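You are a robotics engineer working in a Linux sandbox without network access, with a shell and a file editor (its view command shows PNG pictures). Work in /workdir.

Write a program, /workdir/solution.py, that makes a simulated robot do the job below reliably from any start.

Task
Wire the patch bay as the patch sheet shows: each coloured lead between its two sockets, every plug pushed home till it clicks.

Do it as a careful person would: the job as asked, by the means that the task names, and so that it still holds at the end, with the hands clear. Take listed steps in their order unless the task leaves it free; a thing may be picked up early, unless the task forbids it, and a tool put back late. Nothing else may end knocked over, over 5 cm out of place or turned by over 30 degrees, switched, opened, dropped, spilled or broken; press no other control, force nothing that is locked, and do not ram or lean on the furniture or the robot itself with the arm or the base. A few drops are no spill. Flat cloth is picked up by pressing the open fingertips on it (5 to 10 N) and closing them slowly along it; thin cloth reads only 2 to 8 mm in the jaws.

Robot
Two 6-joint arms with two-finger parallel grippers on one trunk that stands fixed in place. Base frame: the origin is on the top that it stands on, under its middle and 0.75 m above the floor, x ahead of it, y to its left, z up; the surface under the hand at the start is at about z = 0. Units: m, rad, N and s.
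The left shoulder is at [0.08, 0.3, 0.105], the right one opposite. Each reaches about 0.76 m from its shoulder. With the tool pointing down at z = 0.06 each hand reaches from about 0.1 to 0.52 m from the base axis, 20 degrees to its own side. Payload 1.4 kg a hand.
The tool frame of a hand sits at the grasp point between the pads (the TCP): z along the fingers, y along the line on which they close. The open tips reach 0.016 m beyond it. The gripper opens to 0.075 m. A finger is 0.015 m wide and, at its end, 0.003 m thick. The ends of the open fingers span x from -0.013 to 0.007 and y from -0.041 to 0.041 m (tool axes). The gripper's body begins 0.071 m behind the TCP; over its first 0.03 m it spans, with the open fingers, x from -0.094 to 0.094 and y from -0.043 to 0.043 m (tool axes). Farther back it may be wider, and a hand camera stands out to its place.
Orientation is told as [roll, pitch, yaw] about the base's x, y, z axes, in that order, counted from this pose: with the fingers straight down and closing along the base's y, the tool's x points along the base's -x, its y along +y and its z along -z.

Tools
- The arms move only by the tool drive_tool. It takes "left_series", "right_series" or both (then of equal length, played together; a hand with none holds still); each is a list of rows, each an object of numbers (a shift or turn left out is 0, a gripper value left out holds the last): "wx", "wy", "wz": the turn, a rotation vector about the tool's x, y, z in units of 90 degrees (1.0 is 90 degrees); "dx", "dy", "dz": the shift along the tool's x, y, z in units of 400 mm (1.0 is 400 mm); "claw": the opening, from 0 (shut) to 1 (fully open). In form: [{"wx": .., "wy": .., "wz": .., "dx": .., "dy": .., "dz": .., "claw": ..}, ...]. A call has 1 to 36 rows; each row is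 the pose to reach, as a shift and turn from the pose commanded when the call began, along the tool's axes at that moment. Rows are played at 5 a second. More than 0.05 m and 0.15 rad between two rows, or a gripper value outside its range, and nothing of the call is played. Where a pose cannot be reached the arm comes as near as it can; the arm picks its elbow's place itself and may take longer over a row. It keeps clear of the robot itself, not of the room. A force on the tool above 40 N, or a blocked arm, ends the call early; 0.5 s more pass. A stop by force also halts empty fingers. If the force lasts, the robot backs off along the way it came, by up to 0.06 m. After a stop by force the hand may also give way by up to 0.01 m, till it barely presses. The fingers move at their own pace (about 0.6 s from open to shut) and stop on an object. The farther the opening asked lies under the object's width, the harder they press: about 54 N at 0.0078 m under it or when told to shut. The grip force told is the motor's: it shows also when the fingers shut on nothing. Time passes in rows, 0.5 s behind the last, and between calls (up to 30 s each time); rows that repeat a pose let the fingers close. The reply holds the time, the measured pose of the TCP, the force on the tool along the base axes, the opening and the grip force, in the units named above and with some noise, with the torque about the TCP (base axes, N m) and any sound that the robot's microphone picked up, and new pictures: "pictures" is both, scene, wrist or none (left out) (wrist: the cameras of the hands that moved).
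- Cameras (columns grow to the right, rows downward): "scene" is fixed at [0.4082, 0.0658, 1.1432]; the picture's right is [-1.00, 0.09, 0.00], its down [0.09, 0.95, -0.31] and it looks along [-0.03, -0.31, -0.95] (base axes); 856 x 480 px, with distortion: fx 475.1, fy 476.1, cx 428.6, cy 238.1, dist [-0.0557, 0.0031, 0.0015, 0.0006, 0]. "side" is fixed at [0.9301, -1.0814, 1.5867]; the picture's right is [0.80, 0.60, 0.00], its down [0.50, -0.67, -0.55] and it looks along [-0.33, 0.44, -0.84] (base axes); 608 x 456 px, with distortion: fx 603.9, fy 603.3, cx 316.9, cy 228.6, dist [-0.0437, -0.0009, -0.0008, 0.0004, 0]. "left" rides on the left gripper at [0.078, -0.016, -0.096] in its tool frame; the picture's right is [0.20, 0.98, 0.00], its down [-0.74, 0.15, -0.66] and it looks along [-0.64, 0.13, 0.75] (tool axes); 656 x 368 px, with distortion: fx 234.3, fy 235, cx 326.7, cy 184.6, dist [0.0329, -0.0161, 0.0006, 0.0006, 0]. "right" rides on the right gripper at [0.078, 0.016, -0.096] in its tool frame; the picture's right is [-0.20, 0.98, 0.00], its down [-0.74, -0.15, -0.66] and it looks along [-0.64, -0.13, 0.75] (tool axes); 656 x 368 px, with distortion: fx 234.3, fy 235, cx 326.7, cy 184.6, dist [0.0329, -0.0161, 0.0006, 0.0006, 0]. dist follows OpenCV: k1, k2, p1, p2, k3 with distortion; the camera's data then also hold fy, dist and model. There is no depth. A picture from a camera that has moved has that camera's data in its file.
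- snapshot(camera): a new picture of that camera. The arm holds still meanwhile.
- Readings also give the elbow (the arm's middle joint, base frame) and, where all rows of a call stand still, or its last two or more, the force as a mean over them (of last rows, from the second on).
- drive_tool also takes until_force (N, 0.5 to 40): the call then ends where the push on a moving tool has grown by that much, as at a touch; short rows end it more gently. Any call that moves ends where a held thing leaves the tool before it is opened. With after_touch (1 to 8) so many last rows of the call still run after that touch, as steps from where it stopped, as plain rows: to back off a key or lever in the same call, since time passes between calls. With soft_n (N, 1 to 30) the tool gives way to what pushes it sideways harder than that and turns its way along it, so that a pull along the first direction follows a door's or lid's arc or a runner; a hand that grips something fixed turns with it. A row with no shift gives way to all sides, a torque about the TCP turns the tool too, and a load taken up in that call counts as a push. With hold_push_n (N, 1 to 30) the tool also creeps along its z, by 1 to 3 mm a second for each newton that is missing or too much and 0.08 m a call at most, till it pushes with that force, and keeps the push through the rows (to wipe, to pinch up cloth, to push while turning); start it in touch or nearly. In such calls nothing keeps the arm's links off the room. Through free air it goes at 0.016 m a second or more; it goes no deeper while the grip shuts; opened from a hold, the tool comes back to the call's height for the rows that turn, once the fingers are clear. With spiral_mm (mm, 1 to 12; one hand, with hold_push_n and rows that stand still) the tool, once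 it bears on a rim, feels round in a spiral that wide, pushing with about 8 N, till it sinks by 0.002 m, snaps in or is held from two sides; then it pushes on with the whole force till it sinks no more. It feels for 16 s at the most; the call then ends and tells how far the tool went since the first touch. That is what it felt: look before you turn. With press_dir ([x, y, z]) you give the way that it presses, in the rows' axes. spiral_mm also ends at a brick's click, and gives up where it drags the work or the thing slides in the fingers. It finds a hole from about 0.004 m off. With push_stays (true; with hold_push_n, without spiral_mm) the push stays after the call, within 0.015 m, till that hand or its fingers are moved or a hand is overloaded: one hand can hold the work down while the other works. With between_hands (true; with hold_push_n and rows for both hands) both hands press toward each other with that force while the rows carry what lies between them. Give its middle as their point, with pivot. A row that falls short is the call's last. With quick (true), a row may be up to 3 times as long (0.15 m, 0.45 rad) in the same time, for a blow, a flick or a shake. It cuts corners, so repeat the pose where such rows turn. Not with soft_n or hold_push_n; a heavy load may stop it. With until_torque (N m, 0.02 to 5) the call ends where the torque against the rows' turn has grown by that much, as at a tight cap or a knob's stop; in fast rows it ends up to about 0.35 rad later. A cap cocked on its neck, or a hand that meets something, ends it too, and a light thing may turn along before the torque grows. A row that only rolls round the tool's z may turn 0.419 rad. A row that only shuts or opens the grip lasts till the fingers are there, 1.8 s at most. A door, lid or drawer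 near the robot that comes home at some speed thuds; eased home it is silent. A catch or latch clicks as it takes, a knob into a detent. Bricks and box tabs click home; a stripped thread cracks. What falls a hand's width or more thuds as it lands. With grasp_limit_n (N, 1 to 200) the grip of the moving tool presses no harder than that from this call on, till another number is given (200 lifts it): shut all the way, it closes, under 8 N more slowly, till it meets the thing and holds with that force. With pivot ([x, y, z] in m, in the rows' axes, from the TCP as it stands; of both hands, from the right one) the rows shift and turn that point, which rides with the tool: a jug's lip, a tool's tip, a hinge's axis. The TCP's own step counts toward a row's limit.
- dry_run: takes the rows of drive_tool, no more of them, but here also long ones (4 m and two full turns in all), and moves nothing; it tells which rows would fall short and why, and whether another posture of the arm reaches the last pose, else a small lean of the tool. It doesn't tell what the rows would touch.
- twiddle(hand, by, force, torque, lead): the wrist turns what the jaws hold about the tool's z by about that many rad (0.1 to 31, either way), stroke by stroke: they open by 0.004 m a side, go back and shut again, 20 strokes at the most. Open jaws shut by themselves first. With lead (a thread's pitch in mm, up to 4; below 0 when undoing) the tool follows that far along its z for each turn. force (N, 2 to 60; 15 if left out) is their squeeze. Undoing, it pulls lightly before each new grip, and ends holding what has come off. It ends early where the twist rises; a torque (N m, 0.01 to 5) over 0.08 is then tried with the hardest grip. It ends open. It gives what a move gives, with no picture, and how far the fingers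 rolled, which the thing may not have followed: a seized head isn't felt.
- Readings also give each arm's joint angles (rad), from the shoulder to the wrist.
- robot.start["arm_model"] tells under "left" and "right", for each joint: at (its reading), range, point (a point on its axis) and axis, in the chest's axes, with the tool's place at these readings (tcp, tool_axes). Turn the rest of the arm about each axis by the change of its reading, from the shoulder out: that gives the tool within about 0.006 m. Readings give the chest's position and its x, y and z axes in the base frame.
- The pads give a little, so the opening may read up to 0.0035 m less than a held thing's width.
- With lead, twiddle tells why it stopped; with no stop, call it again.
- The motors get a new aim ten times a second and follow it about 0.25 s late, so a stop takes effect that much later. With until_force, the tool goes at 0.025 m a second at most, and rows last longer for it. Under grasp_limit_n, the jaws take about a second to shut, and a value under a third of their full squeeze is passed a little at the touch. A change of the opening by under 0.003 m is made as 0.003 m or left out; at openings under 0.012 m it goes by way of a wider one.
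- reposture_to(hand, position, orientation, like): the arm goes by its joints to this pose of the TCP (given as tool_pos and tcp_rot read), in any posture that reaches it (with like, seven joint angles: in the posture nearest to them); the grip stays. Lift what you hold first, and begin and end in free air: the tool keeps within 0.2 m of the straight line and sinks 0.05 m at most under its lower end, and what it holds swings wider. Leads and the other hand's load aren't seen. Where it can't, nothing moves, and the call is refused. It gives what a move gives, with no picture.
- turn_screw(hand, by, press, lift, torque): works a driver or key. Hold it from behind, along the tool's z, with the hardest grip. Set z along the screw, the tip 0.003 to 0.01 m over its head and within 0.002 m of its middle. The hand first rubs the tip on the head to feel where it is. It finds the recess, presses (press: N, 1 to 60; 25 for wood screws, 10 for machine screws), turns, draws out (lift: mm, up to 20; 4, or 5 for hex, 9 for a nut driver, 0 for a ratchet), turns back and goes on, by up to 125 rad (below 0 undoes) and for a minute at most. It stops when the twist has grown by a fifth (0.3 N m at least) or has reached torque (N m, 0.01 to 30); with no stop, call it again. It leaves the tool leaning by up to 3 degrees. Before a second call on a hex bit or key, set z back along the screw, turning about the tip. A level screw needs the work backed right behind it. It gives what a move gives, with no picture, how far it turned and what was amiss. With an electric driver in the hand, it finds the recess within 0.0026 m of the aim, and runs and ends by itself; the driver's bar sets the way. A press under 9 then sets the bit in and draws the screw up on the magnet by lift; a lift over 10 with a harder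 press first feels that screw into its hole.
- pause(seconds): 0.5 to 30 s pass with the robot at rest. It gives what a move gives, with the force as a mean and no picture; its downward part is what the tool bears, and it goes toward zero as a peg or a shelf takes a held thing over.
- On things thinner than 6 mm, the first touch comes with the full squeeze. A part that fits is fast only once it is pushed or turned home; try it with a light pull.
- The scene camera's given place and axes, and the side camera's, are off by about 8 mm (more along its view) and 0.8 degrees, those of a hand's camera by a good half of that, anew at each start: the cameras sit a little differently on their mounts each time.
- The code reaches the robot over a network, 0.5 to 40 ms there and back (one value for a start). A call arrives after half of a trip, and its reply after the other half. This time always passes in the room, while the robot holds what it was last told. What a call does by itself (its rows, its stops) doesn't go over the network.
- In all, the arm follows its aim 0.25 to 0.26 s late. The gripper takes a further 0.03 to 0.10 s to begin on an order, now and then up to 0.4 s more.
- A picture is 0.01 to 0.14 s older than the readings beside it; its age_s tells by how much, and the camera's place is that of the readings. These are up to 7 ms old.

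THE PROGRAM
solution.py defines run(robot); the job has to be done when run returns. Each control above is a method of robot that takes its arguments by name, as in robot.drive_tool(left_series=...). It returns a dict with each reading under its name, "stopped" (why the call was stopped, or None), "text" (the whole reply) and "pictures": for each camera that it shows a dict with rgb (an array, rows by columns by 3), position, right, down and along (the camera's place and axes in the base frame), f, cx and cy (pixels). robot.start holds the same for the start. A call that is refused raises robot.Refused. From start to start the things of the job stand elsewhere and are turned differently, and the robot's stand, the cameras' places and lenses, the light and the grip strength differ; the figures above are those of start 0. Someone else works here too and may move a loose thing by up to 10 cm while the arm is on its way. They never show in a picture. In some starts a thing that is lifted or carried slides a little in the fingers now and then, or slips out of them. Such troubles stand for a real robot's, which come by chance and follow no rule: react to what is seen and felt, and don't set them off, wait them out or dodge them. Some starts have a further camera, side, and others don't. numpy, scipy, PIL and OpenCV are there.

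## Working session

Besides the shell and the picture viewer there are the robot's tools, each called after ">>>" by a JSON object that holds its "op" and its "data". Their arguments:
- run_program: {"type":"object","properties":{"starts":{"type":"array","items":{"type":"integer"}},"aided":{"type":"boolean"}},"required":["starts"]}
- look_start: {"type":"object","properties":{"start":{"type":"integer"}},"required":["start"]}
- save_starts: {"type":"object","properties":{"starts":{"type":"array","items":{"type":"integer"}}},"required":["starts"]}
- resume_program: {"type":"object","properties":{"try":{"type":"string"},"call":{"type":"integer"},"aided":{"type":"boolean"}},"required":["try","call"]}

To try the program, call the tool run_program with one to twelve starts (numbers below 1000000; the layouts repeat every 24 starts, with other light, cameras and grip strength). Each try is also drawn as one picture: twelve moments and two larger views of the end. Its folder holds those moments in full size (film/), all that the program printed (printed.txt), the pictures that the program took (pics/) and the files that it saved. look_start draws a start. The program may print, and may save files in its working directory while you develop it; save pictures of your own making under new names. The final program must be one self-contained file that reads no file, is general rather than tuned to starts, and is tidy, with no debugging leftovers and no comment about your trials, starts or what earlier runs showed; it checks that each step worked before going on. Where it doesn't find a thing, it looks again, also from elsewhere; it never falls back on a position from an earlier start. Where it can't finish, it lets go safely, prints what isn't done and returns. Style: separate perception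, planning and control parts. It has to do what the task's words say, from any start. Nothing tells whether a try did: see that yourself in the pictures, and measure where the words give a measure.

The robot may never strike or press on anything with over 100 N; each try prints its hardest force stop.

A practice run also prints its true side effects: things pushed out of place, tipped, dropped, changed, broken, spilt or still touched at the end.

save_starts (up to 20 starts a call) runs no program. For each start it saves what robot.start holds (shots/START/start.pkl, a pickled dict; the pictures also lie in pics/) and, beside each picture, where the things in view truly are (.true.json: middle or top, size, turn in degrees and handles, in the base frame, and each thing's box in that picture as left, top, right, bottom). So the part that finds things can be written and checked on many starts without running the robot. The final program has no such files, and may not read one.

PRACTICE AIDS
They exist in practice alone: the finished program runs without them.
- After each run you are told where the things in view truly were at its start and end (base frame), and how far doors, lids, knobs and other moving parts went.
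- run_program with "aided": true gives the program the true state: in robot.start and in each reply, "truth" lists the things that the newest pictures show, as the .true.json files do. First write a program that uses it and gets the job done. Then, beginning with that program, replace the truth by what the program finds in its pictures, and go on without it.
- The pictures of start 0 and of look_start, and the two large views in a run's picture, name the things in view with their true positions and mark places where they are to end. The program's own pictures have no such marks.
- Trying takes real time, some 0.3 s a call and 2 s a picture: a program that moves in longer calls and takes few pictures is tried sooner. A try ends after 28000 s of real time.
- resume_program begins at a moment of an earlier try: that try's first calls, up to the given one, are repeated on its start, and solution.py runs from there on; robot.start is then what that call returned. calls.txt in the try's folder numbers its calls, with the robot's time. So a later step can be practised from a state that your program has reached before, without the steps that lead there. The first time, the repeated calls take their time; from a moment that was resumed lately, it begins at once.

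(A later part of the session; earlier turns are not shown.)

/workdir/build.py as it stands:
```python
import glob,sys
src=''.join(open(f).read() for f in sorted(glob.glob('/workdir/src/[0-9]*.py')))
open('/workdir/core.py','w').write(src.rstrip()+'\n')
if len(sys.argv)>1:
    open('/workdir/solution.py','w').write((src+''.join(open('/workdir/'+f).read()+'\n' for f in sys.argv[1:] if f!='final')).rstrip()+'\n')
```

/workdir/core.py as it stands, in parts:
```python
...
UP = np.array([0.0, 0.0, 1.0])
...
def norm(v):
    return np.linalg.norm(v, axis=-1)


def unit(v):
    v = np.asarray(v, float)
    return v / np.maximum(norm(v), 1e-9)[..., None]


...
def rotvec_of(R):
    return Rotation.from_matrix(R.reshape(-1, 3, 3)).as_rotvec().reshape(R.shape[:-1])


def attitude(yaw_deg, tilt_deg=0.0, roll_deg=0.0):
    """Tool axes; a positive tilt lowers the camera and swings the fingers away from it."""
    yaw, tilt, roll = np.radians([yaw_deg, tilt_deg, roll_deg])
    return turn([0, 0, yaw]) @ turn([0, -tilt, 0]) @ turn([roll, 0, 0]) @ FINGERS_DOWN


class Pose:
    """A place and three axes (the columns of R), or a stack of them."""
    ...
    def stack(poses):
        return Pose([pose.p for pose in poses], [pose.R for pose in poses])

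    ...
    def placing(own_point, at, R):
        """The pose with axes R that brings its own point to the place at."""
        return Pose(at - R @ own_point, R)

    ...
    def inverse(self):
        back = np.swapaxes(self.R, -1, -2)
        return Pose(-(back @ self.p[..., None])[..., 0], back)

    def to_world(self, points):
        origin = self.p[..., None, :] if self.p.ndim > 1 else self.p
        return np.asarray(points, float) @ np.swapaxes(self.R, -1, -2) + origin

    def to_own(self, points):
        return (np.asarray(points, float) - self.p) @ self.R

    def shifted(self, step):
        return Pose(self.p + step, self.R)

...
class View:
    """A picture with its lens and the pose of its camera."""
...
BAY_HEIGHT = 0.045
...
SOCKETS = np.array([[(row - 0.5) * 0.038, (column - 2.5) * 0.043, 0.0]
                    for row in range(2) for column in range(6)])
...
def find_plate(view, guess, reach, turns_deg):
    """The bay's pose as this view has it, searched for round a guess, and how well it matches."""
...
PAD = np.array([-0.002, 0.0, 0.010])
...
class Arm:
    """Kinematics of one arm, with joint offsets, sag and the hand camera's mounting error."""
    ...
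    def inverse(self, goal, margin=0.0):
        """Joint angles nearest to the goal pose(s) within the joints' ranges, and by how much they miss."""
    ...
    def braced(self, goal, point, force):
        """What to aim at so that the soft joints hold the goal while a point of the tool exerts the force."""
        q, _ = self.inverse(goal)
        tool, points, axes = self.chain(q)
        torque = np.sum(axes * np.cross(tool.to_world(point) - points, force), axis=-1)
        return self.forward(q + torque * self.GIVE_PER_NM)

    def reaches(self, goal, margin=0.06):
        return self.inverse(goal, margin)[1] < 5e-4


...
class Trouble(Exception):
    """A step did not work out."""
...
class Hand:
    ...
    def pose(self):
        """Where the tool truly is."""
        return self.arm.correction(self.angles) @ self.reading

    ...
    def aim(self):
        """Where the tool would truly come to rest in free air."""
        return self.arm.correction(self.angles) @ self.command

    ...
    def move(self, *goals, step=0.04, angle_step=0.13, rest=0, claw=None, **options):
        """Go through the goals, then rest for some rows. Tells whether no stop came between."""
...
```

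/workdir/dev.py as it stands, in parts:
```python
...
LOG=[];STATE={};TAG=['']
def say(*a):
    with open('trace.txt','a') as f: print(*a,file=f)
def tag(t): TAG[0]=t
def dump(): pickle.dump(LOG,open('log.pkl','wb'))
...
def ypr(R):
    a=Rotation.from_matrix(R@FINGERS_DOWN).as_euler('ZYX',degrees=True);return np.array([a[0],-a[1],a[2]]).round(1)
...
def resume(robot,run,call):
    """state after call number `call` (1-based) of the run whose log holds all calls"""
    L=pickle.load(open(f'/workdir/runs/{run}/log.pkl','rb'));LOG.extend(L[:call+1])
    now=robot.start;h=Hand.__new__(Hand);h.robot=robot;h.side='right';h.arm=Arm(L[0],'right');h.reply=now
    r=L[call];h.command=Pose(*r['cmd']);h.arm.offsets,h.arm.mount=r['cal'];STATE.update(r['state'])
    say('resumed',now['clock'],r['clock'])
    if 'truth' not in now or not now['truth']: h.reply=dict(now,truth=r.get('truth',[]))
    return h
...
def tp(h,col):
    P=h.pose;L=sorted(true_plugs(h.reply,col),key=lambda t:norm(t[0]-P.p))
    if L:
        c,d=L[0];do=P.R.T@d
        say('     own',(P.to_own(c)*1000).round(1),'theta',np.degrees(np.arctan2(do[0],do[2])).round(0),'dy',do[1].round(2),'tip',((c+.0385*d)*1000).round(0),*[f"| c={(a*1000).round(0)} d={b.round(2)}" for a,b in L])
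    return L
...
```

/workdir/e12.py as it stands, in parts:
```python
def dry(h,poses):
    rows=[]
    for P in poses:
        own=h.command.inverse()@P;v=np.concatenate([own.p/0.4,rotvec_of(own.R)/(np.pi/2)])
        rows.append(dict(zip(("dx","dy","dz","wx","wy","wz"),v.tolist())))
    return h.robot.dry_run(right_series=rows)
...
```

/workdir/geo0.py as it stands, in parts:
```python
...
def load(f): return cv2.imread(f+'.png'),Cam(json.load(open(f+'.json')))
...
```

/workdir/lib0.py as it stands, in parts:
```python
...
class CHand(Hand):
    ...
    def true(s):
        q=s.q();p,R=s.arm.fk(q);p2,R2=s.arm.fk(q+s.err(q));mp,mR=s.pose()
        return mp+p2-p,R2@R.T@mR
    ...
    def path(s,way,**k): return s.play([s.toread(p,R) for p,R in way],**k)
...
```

```bash
cd /workdir && cat > t5.py <<'E'
import pickle,re
from core import *
np.set_printoptions(precision=3,suppress=True,linewidth=200)
D=pickle.load(open('runs/014_start0/dry.pkl','rb'))
s=pickle.load(open('shots/0/start.pkl','rb'));a=Arm(s,'right')
for z,y,yaw,T,t in D:
    m=re.search(r'\(row (\d+): ([^;]*); short by ([\d.]+) m',t)
    if m:
        x=0.31-0.01*(int(m[1])-1)+float(m[3]);P=Pose([x,y,z],attitude(yaw,T));c=P.to_world([0.09,0.016,-0.11]);q,e=a.inverse(P)
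        print(z,y,yaw,T,'x=%.3f'%x,m[2][:34],'cam',c,'r=%.3f'%norm(c[:2]-[0.06,-0.3]),q)
E
python3 t5.py
```

```text
0.0 -0.4 -45 35 x=0.201 the arm would meet the robot's bod cam [ 0.116 -0.292  0.038] r=0.056 [-0.528 -0.804  2.878  0.473  1.717  0.212]
0.0 -0.4 -45 55 x=0.247 joint 3 at its end (1 is at the sh cam [ 0.158 -0.288 -0.011] r=0.099 [-0.194 -0.821  3.054  0.052  2.046  0.373]
0.0 -0.4 -25 35 x=0.226 the arm would meet the robot's bod cam [ 0.109 -0.328  0.038] r=0.056 [-0.587 -0.663  2.842  0.356  1.485 -0.124]
0.0 -0.4 -25 55 x=0.271 joint 3 at its end (1 is at the sh cam [ 0.149 -0.326 -0.011] r=0.093 [-0.447 -0.71   3.054 -0.146  1.562 -0.006]
0.0 -0.4 0 35 x=0.247 the arm would meet the robot's bod cam [ 0.11  -0.384  0.038] r=0.098 [-0.663 -0.464  2.748  0.353  1.21  -0.569]
0.0 -0.4 0 55 x=0.222 the arm would meet the robot's bod cam [ 0.08  -0.384 -0.011] r=0.086 [-1.098 -0.729  2.985  0.309  0.754 -0.842]
0.0 -0.4 25 35 x=0.167 the arm would meet the robot's bod cam [ 0.036 -0.443  0.038] r=0.145 [-1.168 -0.428  2.689  0.903  0.96  -1.611]
0.0 -0.4 25 55 x=0.182 joint 6 at its end (1 is at the sh cam [ 0.047 -0.445 -0.011] r=0.146 [-1.425 -0.123  2.659  0.995  0.669 -2.052]
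0.0 -0.4 45 35 x=0.174 the arm would meet the robot's bod cam [ 0.066 -0.485  0.038] r=0.186 [-1.1   -0.24   2.582  1.013  0.994 -1.949]
0.0 -0.4 45 55 x=0.232 joint 6 at its end (1 is at the sh cam [ 0.12  -0.489 -0.011] r=0.198 [-1.085  0.082  2.458  0.996  0.674 -2.059]
0.0 -0.29 -45 35 x=0.181 the arm would meet the robot's bod cam [ 0.096 -0.182  0.038] r=0.123 [ 0.582 -0.748  2.815  0.934  2.167  1.324]
0.0 -0.29 -45 55 x=0.190 joint 6 at its end (1 is at the sh cam [ 0.101 -0.178 -0.011] r=0.128 [ 1.043 -0.366  2.817  1.039  2.485  2.001]
0.0 -0.29 -25 35 x=0.233 the arm would meet the robot's bod cam [ 0.116 -0.218  0.038] r=0.099 [ 0.287 -0.693  2.832  0.52   1.96   0.626]
0.0 -0.29 -25 55 x=0.236 the arm would meet the robot's bod cam [ 0.114 -0.216 -0.011] r=0.100 [ 0.647 -0.9    3.018  0.434  2.38   0.824]
0.0 -0.29 0 35 x=0.247 the arm would meet the robot's bod cam [ 0.11  -0.274  0.038] r=0.057 [ 0.079 -0.711  2.857  0.386  1.616  0.065]
0.0 -0.29 0 55 x=0.296 joint 3 at its end (1 is at the sh cam [ 0.154 -0.274 -0.011] r=0.098 [ 0.081 -0.685  3.054 -0.177  1.637  0.047]
0.0 -0.29 25 35 x=0.245 the arm would meet the robot's bod cam [ 0.114 -0.333  0.038] r=0.064 [-0.113 -0.66   2.83   0.434  1.267 -0.465]
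0.0 -0.29 25 55 x=0.251 the arm would meet the robot's bod cam [ 0.116 -0.335 -0.011] r=0.066 [-0.386 -0.943  3.054  0.266  0.926 -0.557]
0.0 -0.29 45 35 x=0.228 the arm would meet the robot's bod cam [ 0.12  -0.375  0.038] r=0.096 [-0.247 -0.605  2.785  0.617  1.056 -0.941]
0.0 -0.29 45 55 x=0.205 the arm would meet the robot's bod cam [ 0.093 -0.379 -0.011] r=0.086 [-0.798 -0.581  2.889  0.852  0.611 -1.593]
0.0 -0.18 -45 35 x=0.165 joint 6 at its end (1 is at the sh cam [ 0.08  -0.072  0.038] r=0.229 [ 1.198 -0.153  2.521  1.047  2.123  2.059]
0.0 -0.18 -45 55 x=0.241 joint 6 at its end (1 is at the sh cam [ 0.152 -0.068 -0.011] r=0.249 [1.089 0.156 2.37  1.01  2.464 2.059]
0.0 -0.18 -25 35 x=0.171 the arm would meet the robot's bod cam [ 0.054 -0.108  0.038] r=0.192 [ 1.195 -0.317  2.626  0.874  2.18   1.644]
0.0 -0.18 -25 55 x=0.185 joint 6 at its end (1 is at the sh cam [ 0.063 -0.106 -0.011] r=0.194 [ 1.425 -0.039  2.585  0.984  2.473  2.051]
0.0 -0.18 0 35 x=0.151 the arm would meet the robot's bod cam [ 0.014 -0.164  0.038] r=0.144 [ 1.312 -0.574  2.761  0.778  2.159  1.259]
0.0 -0.18 0 55 x=0.174 the arm would meet the robot's bod cam [ 0.032 -0.164 -0.011] r=0.139 [ 1.545 -0.445  2.835  0.714  2.53   1.525]
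0.0 -0.18 25 35 x=0.246 the arm would meet the robot's bod cam [ 0.115 -0.223  0.038] r=0.095 [ 0.623 -0.484  2.774  0.248  1.678  0.154]
0.0 -0.18 25 55 x=0.259 joint 3 at its end (1 is at the sh cam [ 0.124 -0.225 -0.011] r=0.098 [ 0.64  -0.71   3.054 -0.14   1.737  0.119]
0.0 -0.18 45 35 x=0.222 the arm would meet the robot's bod cam [ 0.114 -0.265  0.038] r=0.064 [ 0.577 -0.605  2.822  0.324  1.452 -0.171]
0.0 -0.18 45 55 x=0.249 joint 3 at its end (1 is at the sh cam [ 0.137 -0.269 -0.011] r=0.083 [ 0.36  -0.753  3.054 -0.062  1.225 -0.258]
0.06 -0.4 -45 35 x=0.224 the arm would meet the robot's bod cam [ 0.139 -0.292  0.098] r=0.079 [-0.443 -0.735  2.616  0.678  1.765  0.284]
0.06 -0.4 -45 55 x=0.213 the arm would meet the robot's bod cam [ 0.124 -0.288  0.049] r=0.065 [-0.279 -1.226  2.864  0.608  1.979  0.308]
0.06 -0.4 -25 35 x=0.252 the arm would meet the robot's bod cam [ 0.135 -0.328  0.098] r=0.080 [-0.496 -0.626  2.584  0.574  1.537 -0.048]
0.06 -0.4 -25 55 x=0.235 the arm would meet the robot's bod cam [ 0.113 -0.326  0.049] r=0.059 [-0.618 -1.143  2.876  0.457  1.423 -0.105]
0.06 -0.4 0 35 x=0.155 the arm would meet the robot's bod cam [ 0.018 -0.384  0.098] r=0.094 [-1.227 -0.766  2.584  1.092  1.    -1.159]
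0.06 -0.4 0 55 x=0.252 the arm would meet the robot's bod cam [ 0.11  -0.384  0.049] r=0.098 [-0.889 -0.801  2.781  0.428  0.882 -0.615]
0.06 -0.4 25 35 x=0.159 the arm would meet the robot's bod cam [ 0.028 -0.443  0.098] r=0.147 [-1.223 -0.523  2.487  1.239  0.963 -1.679]
0.06 -0.4 25 55 x=0.182 joint 6 at its end (1 is at the sh cam [ 0.047 -0.445  0.049] r=0.146 [-1.425 -0.292  2.502  1.321  0.669 -2.052]
0.06 -0.4 45 35 x=0.158 joint 6 at its end (1 is at the sh cam [ 0.05  -0.485  0.098] r=0.186 [-1.194 -0.359  2.408  1.364  1.016 -2.057]
0.06 -0.4 45 55 x=0.232 joint 6 at its end (1 is at the sh cam [ 0.12  -0.489  0.049] r=0.198 [-1.085 -0.069  2.324  1.282  0.674 -2.059]
0.06 -0.29 -45 35 x=0.199 the arm would meet the robot's bod cam [ 0.114 -0.182  0.098] r=0.130 [ 0.492 -0.732  2.573  1.101  2.152  1.218]
0.06 -0.29 -45 55 x=0.205 the arm would meet the robot's bod cam [ 0.116 -0.178  0.049] r=0.134 [ 0.926 -0.55   2.627  1.262  2.517  1.812]
0.06 -0.29 -25 35 x=0.183 the arm would meet the robot's bod cam [ 0.066 -0.218  0.098] r=0.083 [ 0.47  -0.989  2.644  1.08   2.039  0.808]
0.06 -0.29 -25 55 x=0.239 the arm would meet the robot's bod cam [ 0.117 -0.216  0.049] r=0.102 [ 0.628 -0.966  2.789  0.713  2.369  0.802]
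0.06 -0.29 0 35 x=0.273 the arm would meet the robot's bod cam [ 0.136 -0.274  0.098] r=0.080 [ 0.066 -0.642  2.59   0.584  1.609  0.054]
0.06 -0.29 0 55 x=0.254 the arm would meet the robot's bod cam [ 0.112 -0.274  0.049] r=0.058 [ 0.122 -1.205  2.878  0.512  1.67   0.07 ]
0.06 -0.29 25 35 x=0.268 the arm would meet the robot's bod cam [ 0.137 -0.333  0.098] r=0.084 [-0.096 -0.618  2.57   0.647  1.275 -0.45 ]
0.06 -0.29 25 55 x=0.249 the arm would meet the robot's bod cam [ 0.114 -0.335  0.049] r=0.064 [-0.394 -1.04   2.827  0.587  0.922 -0.56 ]
0.06 -0.29 45 35 x=0.191 the arm would meet the robot's bod cam [ 0.083 -0.375  0.098] r=0.079 [-0.343 -0.851  2.609  1.092  1.026 -1.046]
0.06 -0.29 45 55 x=0.231 the arm would meet the robot's bod cam [ 0.119 -0.379  0.049] r=0.099 [-0.636 -0.693  2.68   0.944  0.627 -1.314]
0.06 -0.18 -45 35 x=0.165 joint 6 at its end (1 is at the sh cam [ 0.08  -0.072  0.098] r=0.229 [ 1.198 -0.266  2.346  1.334  2.123  2.059]
0.06 -0.18 -45 55 x=0.241 joint 6 at its end (1 is at the sh cam [ 0.152 -0.068  0.049] r=0.249 [1.089 0.015 2.242 1.28  2.464 2.059]
0.06 -0.18 -25 55 x=0.185 joint 6 at its end (1 is at the sh cam [ 0.063 -0.106  0.049] r=0.194 [ 1.425 -0.202  2.437  1.294  2.473  2.051]
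0.06 -0.18 25 55 x=0.250 the arm would meet the robot's bod cam [ 0.115 -0.225  0.049] r=0.093 [ 0.686 -0.955  2.856  0.295  1.775  0.145]
0.06 -0.18 45 35 x=0.240 the arm would meet the robot's bod cam [ 0.132 -0.265  0.098] r=0.080 [ 0.515 -0.613  2.576  0.585  1.417 -0.223]
0.06 -0.18 45 55 x=0.228 the arm would meet the robot's bod cam [ 0.116 -0.269  0.049] r=0.064 [ 0.435 -1.078  2.866  0.423  1.286 -0.206]
0.1 -0.4 -45 35 x=0.205 the arm would meet the robot's bod cam [ 0.12  -0.292  0.138] r=0.060 [-0.511 -0.817  2.481  0.885  1.727  0.226]
0.1 -0.4 -45 55 x=0.233 the arm would meet the robot's bod cam [ 0.144 -0.288  0.089] r=0.085 [-0.222 -1.047  2.693  0.617  2.023  0.347]
0.1 -0.4 -25 35 x=0.241 the arm would meet the robot's bod cam [ 0.124 -0.328  0.138] r=0.070 [-0.531 -0.683  2.445  0.77   1.517 -0.078]
0.1 -0.4 -25 55 x=0.260 the arm would meet the robot's bod cam [ 0.138 -0.326  0.089] r=0.082 [-0.489 -0.979  2.704  0.457  1.528 -0.03 ]
0.1 -0.4 0 55 x=0.150 joint 4 at its end (1 is at the sh cam [ 0.008 -0.384  0.089] r=0.099 [-1.777 -0.597  2.491  1.533  0.641 -1.92 ]
0.1 -0.4 25 55 x=0.182 joint 4, 6 at its end (1 is at the cam [ 0.047 -0.445  0.089] r=0.146 [-1.425 -0.348  2.372  1.507  0.669 -2.052]
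0.1 -0.4 45 35 x=0.160 joint 4, 6 at its end (1 is at the cam [ 0.052 -0.485  0.138] r=0.186 [-1.182 -0.384  2.262  1.528  1.013 -2.043]
0.1 -0.4 45 55 x=0.232 joint 6 at its end (1 is at the sh cam [ 0.12  -0.489  0.089] r=0.198 [-1.085 -0.127  2.206  1.457  0.674 -2.059]
0.1 -0.29 -45 35 x=0.174 the arm would meet the robot's bod cam [ 0.089 -0.182  0.138] r=0.121 [ 0.625 -0.79   2.425  1.395  2.173  1.376]
0.1 -0.29 -45 55 x=0.197 joint 4 at its end (1 is at the sh cam [ 0.108 -0.178  0.089] r=0.131 [ 0.986 -0.58   2.484  1.515  2.503  1.911]
0.1 -0.29 -25 35 x=0.155 the arm would meet the robot's bod cam [ 0.038 -0.218  0.138] r=0.085 [ 0.706 -1.008  2.469  1.397  2.12   1.062]
0.1 -0.29 -25 55 x=0.195 the arm would meet the robot's bod cam [ 0.073 -0.216  0.089] r=0.085 [ 1.026 -0.939  2.576  1.351  2.522  1.383]
0.1 -0.29 0 35 x=0.262 the arm would meet the robot's bod cam [ 0.125 -0.274  0.138] r=0.070 [ 0.071 -0.704  2.452  0.784  1.612  0.058]
0.1 -0.29 0 55 x=0.282 the arm would meet the robot's bod cam [ 0.14  -0.274  0.089] r=0.084 [ 0.091 -0.985  2.705  0.464  1.645  0.052]
0.1 -0.29 25 35 x=0.252 the arm would meet the robot's bod cam [ 0.121 -0.333  0.138] r=0.070 [-0.108 -0.702  2.44   0.863  1.27  -0.46 ]
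0.1 -0.29 25 55 x=0.273 the arm would meet the robot's bod cam [ 0.138 -0.335  0.089] r=0.085 [-0.316 -0.901  2.658  0.578  0.977 -0.492]
0.1 -0.29 45 35 x=0.162 the arm would meet the robot's bod cam [ 0.054 -0.375  0.138] r=0.076 [-0.487 -0.917  2.453  1.402  0.991 -1.211]
0.1 -0.29 45 55 x=0.208 the arm would meet the robot's bod cam [ 0.096 -0.379  0.089] r=0.087 [-0.776 -0.727  2.525  1.331  0.611 -1.555]
0.1 -0.18 -45 35 x=0.165 joint 4, 6 at its end (1 is at the cam [ 0.08  -0.072  0.138] r=0.229 [ 1.198 -0.297  2.206  1.505  2.123  2.059]
0.1 -0.18 -45 55 x=0.241 joint 6 at its end (1 is at the sh cam [ 0.152 -0.068  0.089] r=0.249 [ 1.089 -0.043  2.129  1.45   2.464  2.059]
0.1 -0.18 -25 55 x=0.185 joint 6 at its end (1 is at the sh cam [ 0.063 -0.106  0.089] r=0.194 [ 1.425 -0.261  2.313  1.477  2.473  2.051]
0.1 -0.18 25 55 x=0.236 the arm would meet the robot's bod cam [ 0.101 -0.225  0.089] r=0.085 [ 0.77  -1.016  2.702  0.523  1.843  0.196]
0.1 -0.18 45 35 x=0.225 the arm would meet the robot's bod cam [ 0.117 -0.265  0.138] r=0.067 [ 0.566 -0.688  2.445  0.785  1.446 -0.181]
0.1 -0.18 45 55 x=0.248 the arm would meet the robot's bod cam [ 0.136 -0.269  0.089] r=0.083 [ 0.363 -0.94   2.689  0.477  1.229 -0.252]
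0.14 -0.4 -45 35 x=0.163 the arm would meet the robot's bod cam [ 0.078 -0.292  0.178] r=0.019 [-0.758 -0.924  2.336  1.118  1.587  0.023]
0.14 -0.4 -45 55 x=0.221 the arm would meet the robot's bod cam [ 0.132 -0.288  0.129] r=0.073 [-0.253 -1.058  2.532  0.779  1.999  0.326]
0.14 -0.4 -25 55 x=0.254 the arm would meet the robot's bod cam [ 0.132 -0.326  0.129] r=0.077 [-0.515 -0.972  2.542  0.612  1.506 -0.045]
0.14 -0.4 0 55 x=0.168 joint 4 at its end (1 is at the sh cam [ 0.026 -0.384  0.129] r=0.091 [-1.6   -0.683  2.352  1.514  0.611 -1.621]
0.14 -0.4 25 35 x=0.166 joint 4 at its end (1 is at the sh cam [ 0.035 -0.443  0.178] r=0.145 [-1.174 -0.52   2.167  1.523  0.961 -1.619]
0.14 -0.4 25 55 x=0.203 joint 4 at its end (1 is at the sh cam [ 0.068 -0.445  0.129] r=0.146 [-1.289 -0.403  2.23   1.53   0.628 -1.836]
0.14 -0.4 45 35 x=0.204 joint 4 at its end (1 is at the sh cam [ 0.096 -0.485  0.178] r=0.189 [-0.947 -0.341  2.068  1.527  0.969 -1.767]
0.14 -0.4 45 55 x=0.251 joint 4 at its end (1 is at the sh cam [ 0.139 -0.489  0.129] r=0.205 [-1.007 -0.146  2.053  1.536  0.645 -1.942]
0.14 -0.29 -45 35 x=0.173 joint 4 at its end (1 is at the sh cam [ 0.088 -0.182  0.178] r=0.121 [ 0.632 -0.75   2.252  1.533  2.173  1.384]
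0.14 -0.29 -45 55 x=0.215 joint 4 at its end (1 is at the sh cam [ 0.126 -0.178  0.129] r=0.138 [ 0.857 -0.589  2.319  1.514  2.527  1.696]
0.14 -0.29 -25 35 x=0.151 joint 4 at its end (1 is at the sh cam [ 0.034 -0.218  0.178] r=0.086 [ 0.751 -0.94   2.29   1.536  2.131  1.113]
0.14 -0.29 -25 55 x=0.193 joint 4 at its end (1 is at the sh cam [ 0.071 -0.216  0.129] r=0.085 [ 1.052 -0.886  2.404  1.506  2.526  1.428]
0.14 -0.29 0 55 x=0.274 the arm would meet the robot's bod cam [ 0.132 -0.274  0.129] r=0.077 [ 0.098 -0.99   2.544  0.63   1.651  0.056]
0.14 -0.29 25 35 x=0.174 the arm would meet the robot's bod cam [ 0.043 -0.333  0.178] r=0.037 [-0.243 -0.975  2.32   1.298  1.202 -0.584]
0.14 -0.29 25 55 x=0.268 the arm would meet the robot's bod cam [ 0.133 -0.335  0.129] r=0.081 [-0.33  -0.895  2.495  0.742  0.967 -0.504]
0.14 -0.29 45 35 x=0.160 joint 4 at its end (1 is at the sh cam [ 0.052 -0.375  0.178] r=0.076 [-0.501 -0.863  2.277  1.533  0.988 -1.228]
0.14 -0.29 45 55 x=0.204 joint 4 at its end (1 is at the sh cam [ 0.092 -0.379  0.129] r=0.085 [-0.806 -0.71   2.361  1.52   0.611 -1.607]
0.14 -0.18 -45 35 x=0.210 joint 4 at its end (1 is at the sh cam [ 0.125 -0.072  0.178] r=0.237 [ 0.982 -0.256  2.01   1.523  2.168  1.81 ]
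0.14 -0.18 -45 55 x=0.261 joint 4 at its end (1 is at the sh cam [ 0.172 -0.068  0.129] r=0.257 [ 1.017 -0.057  1.975  1.536  2.493  1.956]
0.14 -0.18 -25 35 x=0.164 joint 4 at its end (1 is at the sh cam [ 0.047 -0.108  0.178] r=0.193 [ 1.237 -0.435  2.124  1.525  2.178  1.696]
0.14 -0.18 -25 55 x=0.204 joint 4 at its end (1 is at the sh cam [ 0.082 -0.106  0.129] r=0.196 [ 1.316 -0.311  2.175  1.53   2.508  1.88 ]
0.14 -0.18 0 55 x=0.161 joint 4 at its end (1 is at the sh cam [ 0.019 -0.164  0.129] r=0.142 [ 1.653 -0.57   2.311  1.516  2.526  1.713]
0.14 -0.18 45 55 x=0.238 the arm would meet the robot's bod cam [ 0.126 -0.269  0.129] r=0.073 [ 0.396 -0.959  2.532  0.646  1.255 -0.231]
```

```bash
cd /workdir && cat > tl.py <<'E'
import pickle,json,glob,os
from core import *
np.set_printoptions(precision=3,suppress=True,linewidth=200)
COLS=['purple','yellow','white','blue','orange']
def axis(t):
    y=np.radians(t['yaw']);k=np.radians(t['tilt'])
    return np.array([-np.sin(y)*np.sin(k),np.cos(y)*np.sin(k),-np.cos(k)])
def true_plugs(T,col):
    out=[];K=[np.array(t['corners']) for t in T if t['name']==col+' patch lead']
    for t in T:
        if t['name']!=col+' jack plug': continue
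        c=np.array(t['centre']);d=axis(t)
        if K:
            k=K[0][np.argmin(abs(norm(K[0]-c)-0.0385))]
            if abs(norm(k-c)-0.0385)<0.003:
                e=unit(c-k);tl=np.radians(t['tilt']);d=np.append(unit(e[:2])*np.sin(tl),-np.cos(tl)) if norm(e[:2])>1e-6 else e
        out.append((c,d))
    return out
def start(i): return pickle.load(open(f'/workdir/shots/{i}/start.pkl','rb'))
def truth(i):
    T=[]
    for n in('scene','side','right','left'):
        f=f'/workdir/shots/{i}/pics/000_{n}.true.json'
        if os.path.exists(f):
            for t in json.load(open(f))['things']:
                if not any(t['name']==u['name'] and t['centre']==u['centre'] for u in T): T.append(t)
    return T
E
cat > t6.py <<'E'
from tl import *
ts=np.arange(-36,40,2.)
for i in range(24):
    s=start(i);a=Arm(s,'right');T=truth(i)
    bay,sc=find_plate(View(s['pictures']['scene']),Pose([0.3,-0.25,BAY_HEIGHT]),0.15,range(-12,13,3))
    o=f'{i:2d} bay {bay.p[:2]} {np.degrees(rotvec_of(bay.R)[2]):3.0f} {sc:.2f}'
    for col in COLS:
        o+=' |'+col[0]
        for c,d in sorted(true_plugs(T,col),key=lambda t:t[0][1]):
            g=c-0.012*d;yaw=np.degrees(np.arctan2(-d[1],-d[0]))
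            G=Pose.stack([Pose.placing(PAD,g+[0,0,0.004],attitude(yaw,t)) for t in ts]);ok=a.reaches(G,0.04)
            o+=f' {ts[ok][0]:3.0f}' if ok.any() else '   x'
        o+=f' ({c[0]:.2f},{c[1]:5.2f},{yaw:3.0f})'
    print(o)
E
python3 t6.py
```

```text
 0 bay [ 0.292 -0.306]   0 0.83 |p  -4 -16 (0.37,-0.59, 20) |y -28 -30 (0.26,-0.48,-20) |w -36 -34 (0.18,-0.06, 29) |b -26 -18 (0.30, 0.06,-11) |o -36 -28 (0.19, 0.12, -6)
 1 bay [ 0.293 -0.289]   0 0.79 |p -16 -20 (0.28,-0.57,-20) |y -34 -36 (0.27,-0.46,  2) |w -36 -36 (0.16,-0.11,-16) |b -36 -36 (0.27, 0.00,-38) |o -36 -22 (0.21, 0.14,-11)
 2 bay [ 0.287 -0.296]   0 0.56 |p -20 -24 (0.26,-0.58, -8) |y -36 -36 (0.22,-0.48, -0) |w -16 -12 (0.38,-0.03, -6) |b -18   4 (0.39, 0.07,-27) |o -36  12 (0.27, 0.16,-23)
 3 bay [ 0.285 -0.289]   0 0.57 |p -36 -36 (0.26,-0.59, 23) |y -30 -34 (0.28,-0.48, -0) |w -20 -18 (0.29,-0.06, 35) |b -36 -36 (0.15,-0.07, 36) |o   4  12 (0.29, 0.15, 25)
 4 bay [ 0.295 -0.299]   0 0.80 |p  -8 -14 (0.36,-0.57,  8) |y -24 -28 (0.32,-0.47,  5) |w -36 -36 (0.15,-0.07, 32) |b -36 -36 (0.31, 0.03,-29) |o   0  12 (0.32, 0.13,  8)
 5 bay [ 0.297 -0.275]   0 0.47 |p -36 -36 (0.23,-0.58, 18) |y -36 -36 (0.18,-0.44, 16) |w -36 -36 (0.19,-0.04,-34) |b -32 -22 (0.25, 0.07, -6) |o   2   x (0.37, 0.14,-22)
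 6 bay [ 0.284 -0.302]   0 0.77 |p  -4  -8 (0.38,-0.57,-13) |y -36 -36 (0.18,-0.45,  5) |w -36 -36 (0.18,-0.06,  9) |b -26 -20 (0.23, 0.04, 13) |o   2  14 (0.34, 0.13,  2)
 7 bay [ 0.285 -0.277]   0 0.58 |p -10 -14 (0.31,-0.58,-24) |y -34 -36 (0.22,-0.47,-29) |w -36 -36 (0.18,-0.16, -6) |b -22 -20 (0.21, 0.03, 25) |o  -2   x (0.30, 0.19,-20)
 8 bay [ 0.292 -0.23 ]   0 0.73 |p -24 -32 (0.32,-0.53, 17) |y -34 -36 (0.28,-0.42,  6) |w -36 -36 (0.18,-0.04, -2) |b -10  -6 (0.27, 0.09, 17) |o  14  30 (0.28, 0.21,  9)
 9 bay [ 0.281 -0.295]   0 0.69 |p  -8 -12 (0.33,-0.58,-17) |y -22 -24 (0.31,-0.49,-14) |w -36 -36 (0.14,-0.10,  3) |b -36 -36 (0.15, 0.06, -3) |o -10  26 (0.22, 0.20, -6)
10 bay [ 0.304 -0.289]   0 0.31 |p -16 -20 (0.29,-0.57,-12) |y -26 -28 (0.29,-0.48,-12) |w -36 -36 (0.19,-0.08, -6) |b -28 -20 (0.23, 0.07,  5) |o  12  20 (0.29, 0.18, 31)
11 bay [ 0.291 -0.291]   0 0.79 |p -24 -32 (0.28,-0.57, 11) |y -36 -36 (0.27,-0.47,  8) |w -36 -30 (0.29,-0.03,-11) |b -36 -36 (0.17, 0.01,-25) |o -12  -4 (0.31, 0.08,  3)
12 bay [ 0.291 -0.302]   0 0.45 |p -34 -36 (0.29,-0.58, 25) |y -36 -36 (0.23,-0.47, -8) |w -36 -36 (0.20,-0.05,-27) |b -18 -10 (0.29, 0.06,  6) |o   0   6 (0.22, 0.16, 31)
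13 bay [ 0.292 -0.291]   0 0.74 |p -12 -20 (0.34,-0.58, 12) |y -20 -22 (0.34,-0.48, -0) |w -36 -36 (0.25,-0.04,-14) |b -16  -6 (0.37, 0.04,-13) |o  16  22 (0.32, 0.18, 29)
14 bay [ 0.294 -0.29 ]   0 0.75 |p -18 -24 (0.28,-0.57, -5) |y -36 -36 (0.24,-0.47,  3) |w -36 -36 (0.15,-0.07, 30) |b -16   2 (0.39, 0.06,-20) |o -24 -20 (0.26, 0.03,  8)
15 bay [ 0.286 -0.276]   0 0.54 |p -36 -36 (0.24,-0.58, 14) |y -36 -36 (0.30,-0.48, 24) |w -36 -36 (0.17,-0.09,-24) |b -14 -10 (0.30, 0.04, 12) |o -36 -36 (0.19, 0.13,-20)
16 bay [ 0.291 -0.308]   0 0.64 |p -20 -26 (0.28,-0.58, -2) |y -32 -34 (0.28,-0.48,  5) |w -36 -36 (0.14,-0.07, 20) |b -26 -22 (0.24, 0.06, -0) |o -36 -36 (0.20, 0.17,-29)
17 bay [ 0.267 -0.296]   0 0.53 |p -12 -18 (0.31,-0.58, -5) |y -24 -28 (0.34,-0.49, 17) |w -36 -36 (0.20,-0.06,  8) |b -36 -34 (0.19, 0.03,  5) |o -24  -6 (0.18, 0.16, -0)
18 bay [ 0.299 -0.3  ]   0 0.75 |p  -2  -4 (0.39,-0.58,-35) |y -22 -24 (0.30,-0.50,-17) |w -36 -36 (0.14,-0.06, 31) |b -16 -12 (0.26, 0.03, 29) |o  14  32 (0.32, 0.19,  3)
19 bay [ 0.309 -0.304]   0 0.76 |p -34 -36 (0.23,-0.57,  3) |y -28 -32 (0.31,-0.51, 14) |w -36 -36 (0.17,-0.10, 39) |b -36 -36 (0.14, 0.02, -6) |o  20   x (0.33, 0.20,  2)
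20 bay [ 0.284 -0.279]   0 0.64 |p -20 -24 (0.24,-0.58,-19) |y -24 -26 (0.31,-0.47, -9) |w -36 -36 (0.15,-0.06, 16) |b -36 -36 (0.30, 0.05,-27) |o -18   2 (0.16, 0.18,  5)
21 bay [ 0.302 -0.29 ]   0 0.57 |p -22 -28 (0.29,-0.58,  5) |y -34 -36 (0.23,-0.46,-22) |w -36 -36 (0.18,-0.05, -8) |b -20 -12 (0.29, 0.07, -2) |o -36   x (0.26, 0.20,-27)
22 bay [ 0.281 -0.289]   0 0.79 |p -28 -36 (0.30,-0.58, 18) |y -24 -30 (0.35,-0.48, 24) |w -36 -36 (0.17,-0.12, 11) |b -24 -22 (0.15, 0.04, 32) |o  -6   6 (0.29, 0.14,  3)
23 bay [ 0.304 -0.284]   0 0.51 |p -36 -14 (0.30,-0.62, -9) |y -30 -32 (0.26,-0.49, -8) |w -36 -36 (0.16,-0.08,  8) |b -36 -36 (0.18, 0.03, -8) |o  20  26 (0.33, 0.20, 29)
```

```bash
cd /workdir && cat > e13.py <<'E'
PADP=np.array([-0.004,0,0.012])
def dirof(th): return np.array([np.sin(th),0,np.cos(th)])
def held(h,col):
    c,d=tp(h,col)[0];P=h.pose;do=P.R.T@d;th=np.arctan2(do[0],do[2]);return P.to_own(c),th
def steepest(h,point,at,yaw,lo=-35):
    ts=np.arange(lo,40,1.);G=Pose.stack([Pose.placing(point,at,attitude(yaw,t)) for t in ts]);ok=h.arm.reaches(G,0.05)
    return ts[ok][0] if ok.any() else 30
def pick(h,col,c,d,stage=None):
    g=c-0.012*d;yaw=np.degrees(np.arctan2(-d[1],-d[0]))
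    way=[Pose.placing(PADP,g+[0,0,z],attitude(yaw,steepest(h,PADP,g+[0,0,z],yaw))) for z in (0.10,0.06,0.03,0.015)]
    say('pick yaw',yaw,[ypr(w.R)[1] for w in way])
    P=h.pose;rad=np.degrees(np.arctan2(g[1]+0.3,g[0]-0.06))
    tag(col+' over');h.move(Pose([P.p[0]+0.02,P.p[1],0.25],attitude(ypr(P.R)[0],35)),Pose([max(g[0],0.3),g[1],0.25],attitude(rad/2,35)),claw=0.45,pictures='both')
    h.move(*way[:2],pictures='wrist')
    h.move(*way[2:],step=0.02,rest=1,pictures='wrist');tp(h,col)
    tag('down');h.move(way[-1].shifted([0,0,-0.03]),step=0.003,until_force=3)
    tag('grip');h.move(h.aim.shifted([0,0,0.001]),claw=0,rest=4,pictures='wrist');c,th=held(h,col)
    if stage:
        x,y,yaw=stage;t=ypr(h.pose.R)[1];z=h.pose.to_world(PADP)[2];at=np.array([x,y,z+0.002])
        tag('drag');h.move(h.aim.shifted([0,0,0.006]),Pose.placing(PADP,at+[0,0,0.004],attitude(yaw,t)),Pose.placing(PADP,at,attitude(yaw,t)),step=0.015,angle_step=0.08,pictures='both');tp(h,col)
        h.move(claw=0.25,rest=1)
        tag('tilt');h.move(Pose.placing(PADP,at+[0,0,0.006],attitude(yaw,-34)),pictures='wrist');tp(h,col)
        tag('down');h.move(h.aim.shifted([0,0,-0.02]),step=0.003,until_force=3)
        tag('grip');h.move(h.aim.shifted([0,0,0.001]),claw=0,rest=3,pictures='wrist');c,th=held(h,col)
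    return c,th
def raise_up(h,col,c,th,at,yaw):
    tip=c+0.0385*dirof(th);y0,t0,_=ypr(h.pose.R);p0=h.pose.to_world(tip);T=np.degrees(th)
    tag('raise');h.move(*[Pose.placing(tip,p0+(at-p0)*k+[0,0,0.008],attitude(y0+(yaw-y0)*k,t0+(T-t0)*k)) for k in (0.1,0.3,0.5,0.75,1)],step=0.02,angle_step=0.1,pictures='both');tp(h,col)
def seat(h,col,s,yaw,c,th):
    tip=c+0.0385*dirof(th);R=attitude(yaw,np.degrees(th))
    tag('hover');h.move(Pose.placing(tip,s+[0,0,0.009],R),step=0.015,rest=1,pictures='both');cc,d=tp(h,col)[0]
    for k in range(3):
        t=cc+0.0385*d;e=s-t;e[2]=0
        tag('align');h.move(h.aim.shifted(e+[0,0,s[2]+0.004-t[2]]),step=0.004,rest=1,pictures='wrist');cc,d=tp(h,col)[0]
        if norm((cc+0.0385*d-s)[:2])<0.0011: break
    top=h.aim;z0=h.pose.to_world(tip)[2]
    tag('peck');h.move(h.arm.braced(top.shifted([0,0,-0.008]),tip,-1.5*UP),step=0.005,rest=1,pictures='wrist');cc,d=tp(h,col)[0]
    for F in (3,5):
        dz=h.pose.to_world(tip)[2]-z0
        tag(f'push{F}');h.move(h.arm.braced(top.shifted([0,0,dz-0.005]),tip,-F*UP),step=0.01,rest=1,pictures='wrist');cc,d=tp(h,col)[0]
    if cc[2]>0.0805: raise Trouble('missed')
    tag('relax');h.move(h.pose,step=0.02);
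    h.move(claw=0.33,rest=1,pictures='wrist');tp(h,col)
def home(h,col,s,yaw,T=27):
    c,d=min(true_plugs(h.reply,col),key=lambda t:norm(t[0]-s));g=c+[0,0,0.012];G=Pose.placing(PADP+[0.001,0,-0.003],g,attitude(yaw,T));A=h.aim
    tag('steepen');h.move(G,step=0.01,angle_step=0.1,rest=1,pictures='both');tp(h,col)
    tag('grip');h.move(claw=0,rest=2,pictures='wrist');tp(h,col)
    top=h.pose;z0=top.p[2]
    for F in (10,15,20,25):
        dz=h.pose.p[2]-z0
        tag(f'home{F}');h.move(h.arm.braced(top.shifted([0,0,dz-0.008]),PADP,-F*0.5*UP).shifted([0,0,-F*0.5/900]),step=0.008,rest=1,pictures='wrist');tp(h,col)
        if 'snap' in h.reply['text']: break
    tag('relax');h.move(h.pose,step=0.02)
    h.move(claw=0.33,rest=1,pictures='wrist');tp(h,col)
    tag('flatten');h.move(Pose.placing(PADP,s+[0,0,0.04],attitude(yaw,50)),step=0.01,angle_step=0.1,pictures='both');tp(h,col)
def back(h,col,d=0.03): tag('back');h.move(h.aim@Pose([0,0,-d]),step=0.02,pictures='wrist');tp(h,col)
def second(h,col,s,yaw):
    c,d=max(true_plugs(h.reply,col),key=lambda t:norm(t[0]-s-[0,0,0.02]));say('second',c,d)
    f=attitude(yaw)@[-1,0,0];lean=np.degrees(np.arctan2(d@f,-d[2]));R=attitude(yaw,np.clip(lean+54,45,58));G=Pose.placing(PADP+[0,0,-0.003],c-0.012*d,R)
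    tag('near');h.move(G@Pose([0,0,-0.035]),step=0.015,claw=0.45,pictures='wrist');c,d=tp(h,col)[0]
    c,d=max(true_plugs(h.reply,col),key=lambda t:norm(t[0]-s-[0,0,0.02]));G=Pose.placing(PADP+[0,0,-0.003],c-0.012*d,R)
    h.move(G,step=0.01,rest=1,pictures='both');tp(h,col)
    tag('grip');h.move(claw=0,rest=3,pictures='wrist');c,th=held(h,col)
    if abs(h.width-0.0128)>0.002: raise Trouble('grip')
    return c,th
def finish(h,col,s1,y1,yg,s2,y2):
    back(h,col)
    c,th=second(h,col,s1,yg);tip=c+0.0385*dirof(th);t=h.pose.to_world(tip);R=h.pose.R;t[2]=0.057
    tag('carry');h.move(Pose.placing(tip,t,R),Pose.placing(tip,s2+[0,0,0.012],attitude(y2,np.degrees(th))),step=0.015,pictures='wrist')
    seat(h,col,s2,y2,c,th);home(h,col,s2,y2);back(h,col,0.02)
    tag('to first');G=Pose.placing(PADP,s1+[0,0,0.04],attitude(y1,50));h.move(G@Pose([0,0,-0.05]),G,step=0.015,pictures='both');tp(h,col)
    home(h,col,s1,y1);back(h,col,0.04);dump()
def first(h,col,side,stage,up,s,yaw):
    c,d=min(true_plugs(T0,col),key=lambda t:side*t[0][1])
    c,th=pick(h,col,c,d,stage);tip=c+0.0385*dirof(th);T=np.degrees(th)
    raise_up(h,col,c,th,np.array([up[0],up[1],0.012]),up[2])
    tag('lift');h.move(Pose.placing(tip,np.array([up[0],up[1],0.31]),attitude(up[2],T)),step=0.025,rest=2,pictures='both');tp(h,col)
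    off=-side*attitude(yaw)[:,1]*0.015
    tag('carry');h.move(Pose.placing(tip,s*[1,1,0]+off+[0,0,0.31],attitude(yaw/2,T)),step=0.02,pictures='both');tp(h,col)
    tag('lower');h.move(Pose.placing(tip,s+off+[0,0,0.13],attitude(yaw,T)),step=0.02,rest=3,pictures='both');tp(h,col)
    h.move(Pose.placing(tip,s+off/2+[0,0,0.07],attitude(yaw,T)),step=0.012,pictures='both');tp(h,col)
    seat(h,col,s,yaw,c,th)
def main(robot):
    global T0
    h=resume(robot,'013_start0',19);T0=LOG[0];bay=Pose([0.290,-0.2905,0.045]);S=bay.to_world(SOCKETS)
    col='white';tag('relax');h.move(h.pose,step=0.02);h.move(claw=0.33,rest=1,pictures='wrist');tp(h,col)
    finish(h,col,S[10],0,-5,S[5],0)
    first(h,'purple',-1,(0.31,-0.58,35),(0.35,-0.58,-25),S[11],-41)
    finish(h,'purple',S[11],-41,-10,S[4],-10)
E
python3 build.py dev.py e13.py
```

```text
(no output)
```

>>> {"op": "resume_program", "data": {"try": "013_start0", "call": 19, "aided": true}}

```text
start 0: the program crashed; ended at 162 s after 64 calls; force stops 2, the hardest at 44 N; side effects: pb white lead is still touched; picture: runs/015_start0/film.png
truly, at the start (base frame, m): purple patch lead middle [0.471, -0.582, 0.0]; purple jack plug middle [0.386, -0.638, 0.007], turned 109.0 degrees; purple jack plug middle [0.37, -0.593, 0.007], turned 109.0 degrees; yellow patch lead middle [0.346, -0.536, 0.004]; yellow jack plug middle [0.245, -0.524, 0.007], turned 69.0 degrees; yellow jack plug middle [0.262, -0.479, 0.007], turned 70.0 degrees; white patch lead middle [0.282, -0.039, 0.004]; white jack plug middle [0.205, -0.106, 0.007], turned 118.0 degrees; white jack plug middle [0.183, -0.064, 0.007], turned 118.0 degrees; blue patch lead middle [0.397, 0.014, 0.004]; blue jack plug middle [0.295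, 0.008, 0.007], turned 80.0 degrees; blue jack plug middle [0.304, 0.055, 0.007], turned 79.0 degrees; orange patch lead middle [0.285, 0.09, 0.004]; orange jack plug middle [0.183, 0.075, 0.007], turned 83.0 degrees; orange jack plug middle [0.189, 0.122, 0.007], turned 83.0 degrees; patch sheet middle [0.11, -0.58, 0.107], turned 89.0 degrees
truly, at the end (base frame, m): purple patch lead middle [0.471, -0.582, 0.0]; purple jack plug middle [0.386, -0.638, 0.007], turned 109.0 degrees; purple jack plug middle [0.37, -0.593, 0.007], turned 109.0 degrees; yellow patch lead middle [0.346, -0.536, 0.004]; yellow jack plug middle [0.245, -0.524, 0.007], turned 69.0 degrees; yellow jack plug middle [0.262, -0.479, 0.007], turned 70.0 degrees; white patch lead middle [0.314, -0.214, 0.149]; white jack plug middle [0.309, -0.226, 0.054], turned 109.0 degrees; white jack plug middle [0.272, -0.183, 0.061], turned 97.0 degrees; blue patch lead middle [0.46, -0.107, 0.002]; blue jack plug middle [0.375, -0.147, 0.007], turned 99.0 degrees; blue jack plug middle [0.361, -0.136, 0.007], turned 116.0 degrees; orange patch lead middle [0.325, -0.13, 0.014]; orange jack plug middle [0.232, -0.15, 0.012], turned -66.0 degrees; orange jack plug middle [0.226, -0.127, 0.007], turned -98.0 degrees; burnt valve middle [0.2, 0.48, 0.044], turned 90.0 degrees
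Traceback (most recent call last):
  File "solution.py", line 511, in run
    try: main(robot)
         ~~~~^^^^^^^
  File "solution.py", line 628, in main
    finish(h,'purple',S[11],-41,-10,S[4],-10)
    ~~~~~~^^^^^^^^^^^^^^^^^^^^^^^^^^^^^^^^^^^
  File "solution.py", line 607, in finish
    c,th=second(h,col,s1,yg);tip=c+0.0385*dirof(th);t=h.pose.to_world(tip);R=h.pose.R;t[2]=0.057
         ~~~~~~^^^^^^^^^^^^^
  File "solution.py", line 603, in second
    if abs(h.width-0.0128)>0.002: raise Trouble('grip')
                                  ^^^^^^^^^^^^^^^^^^^^^
<run_path>.Trouble: grip
```

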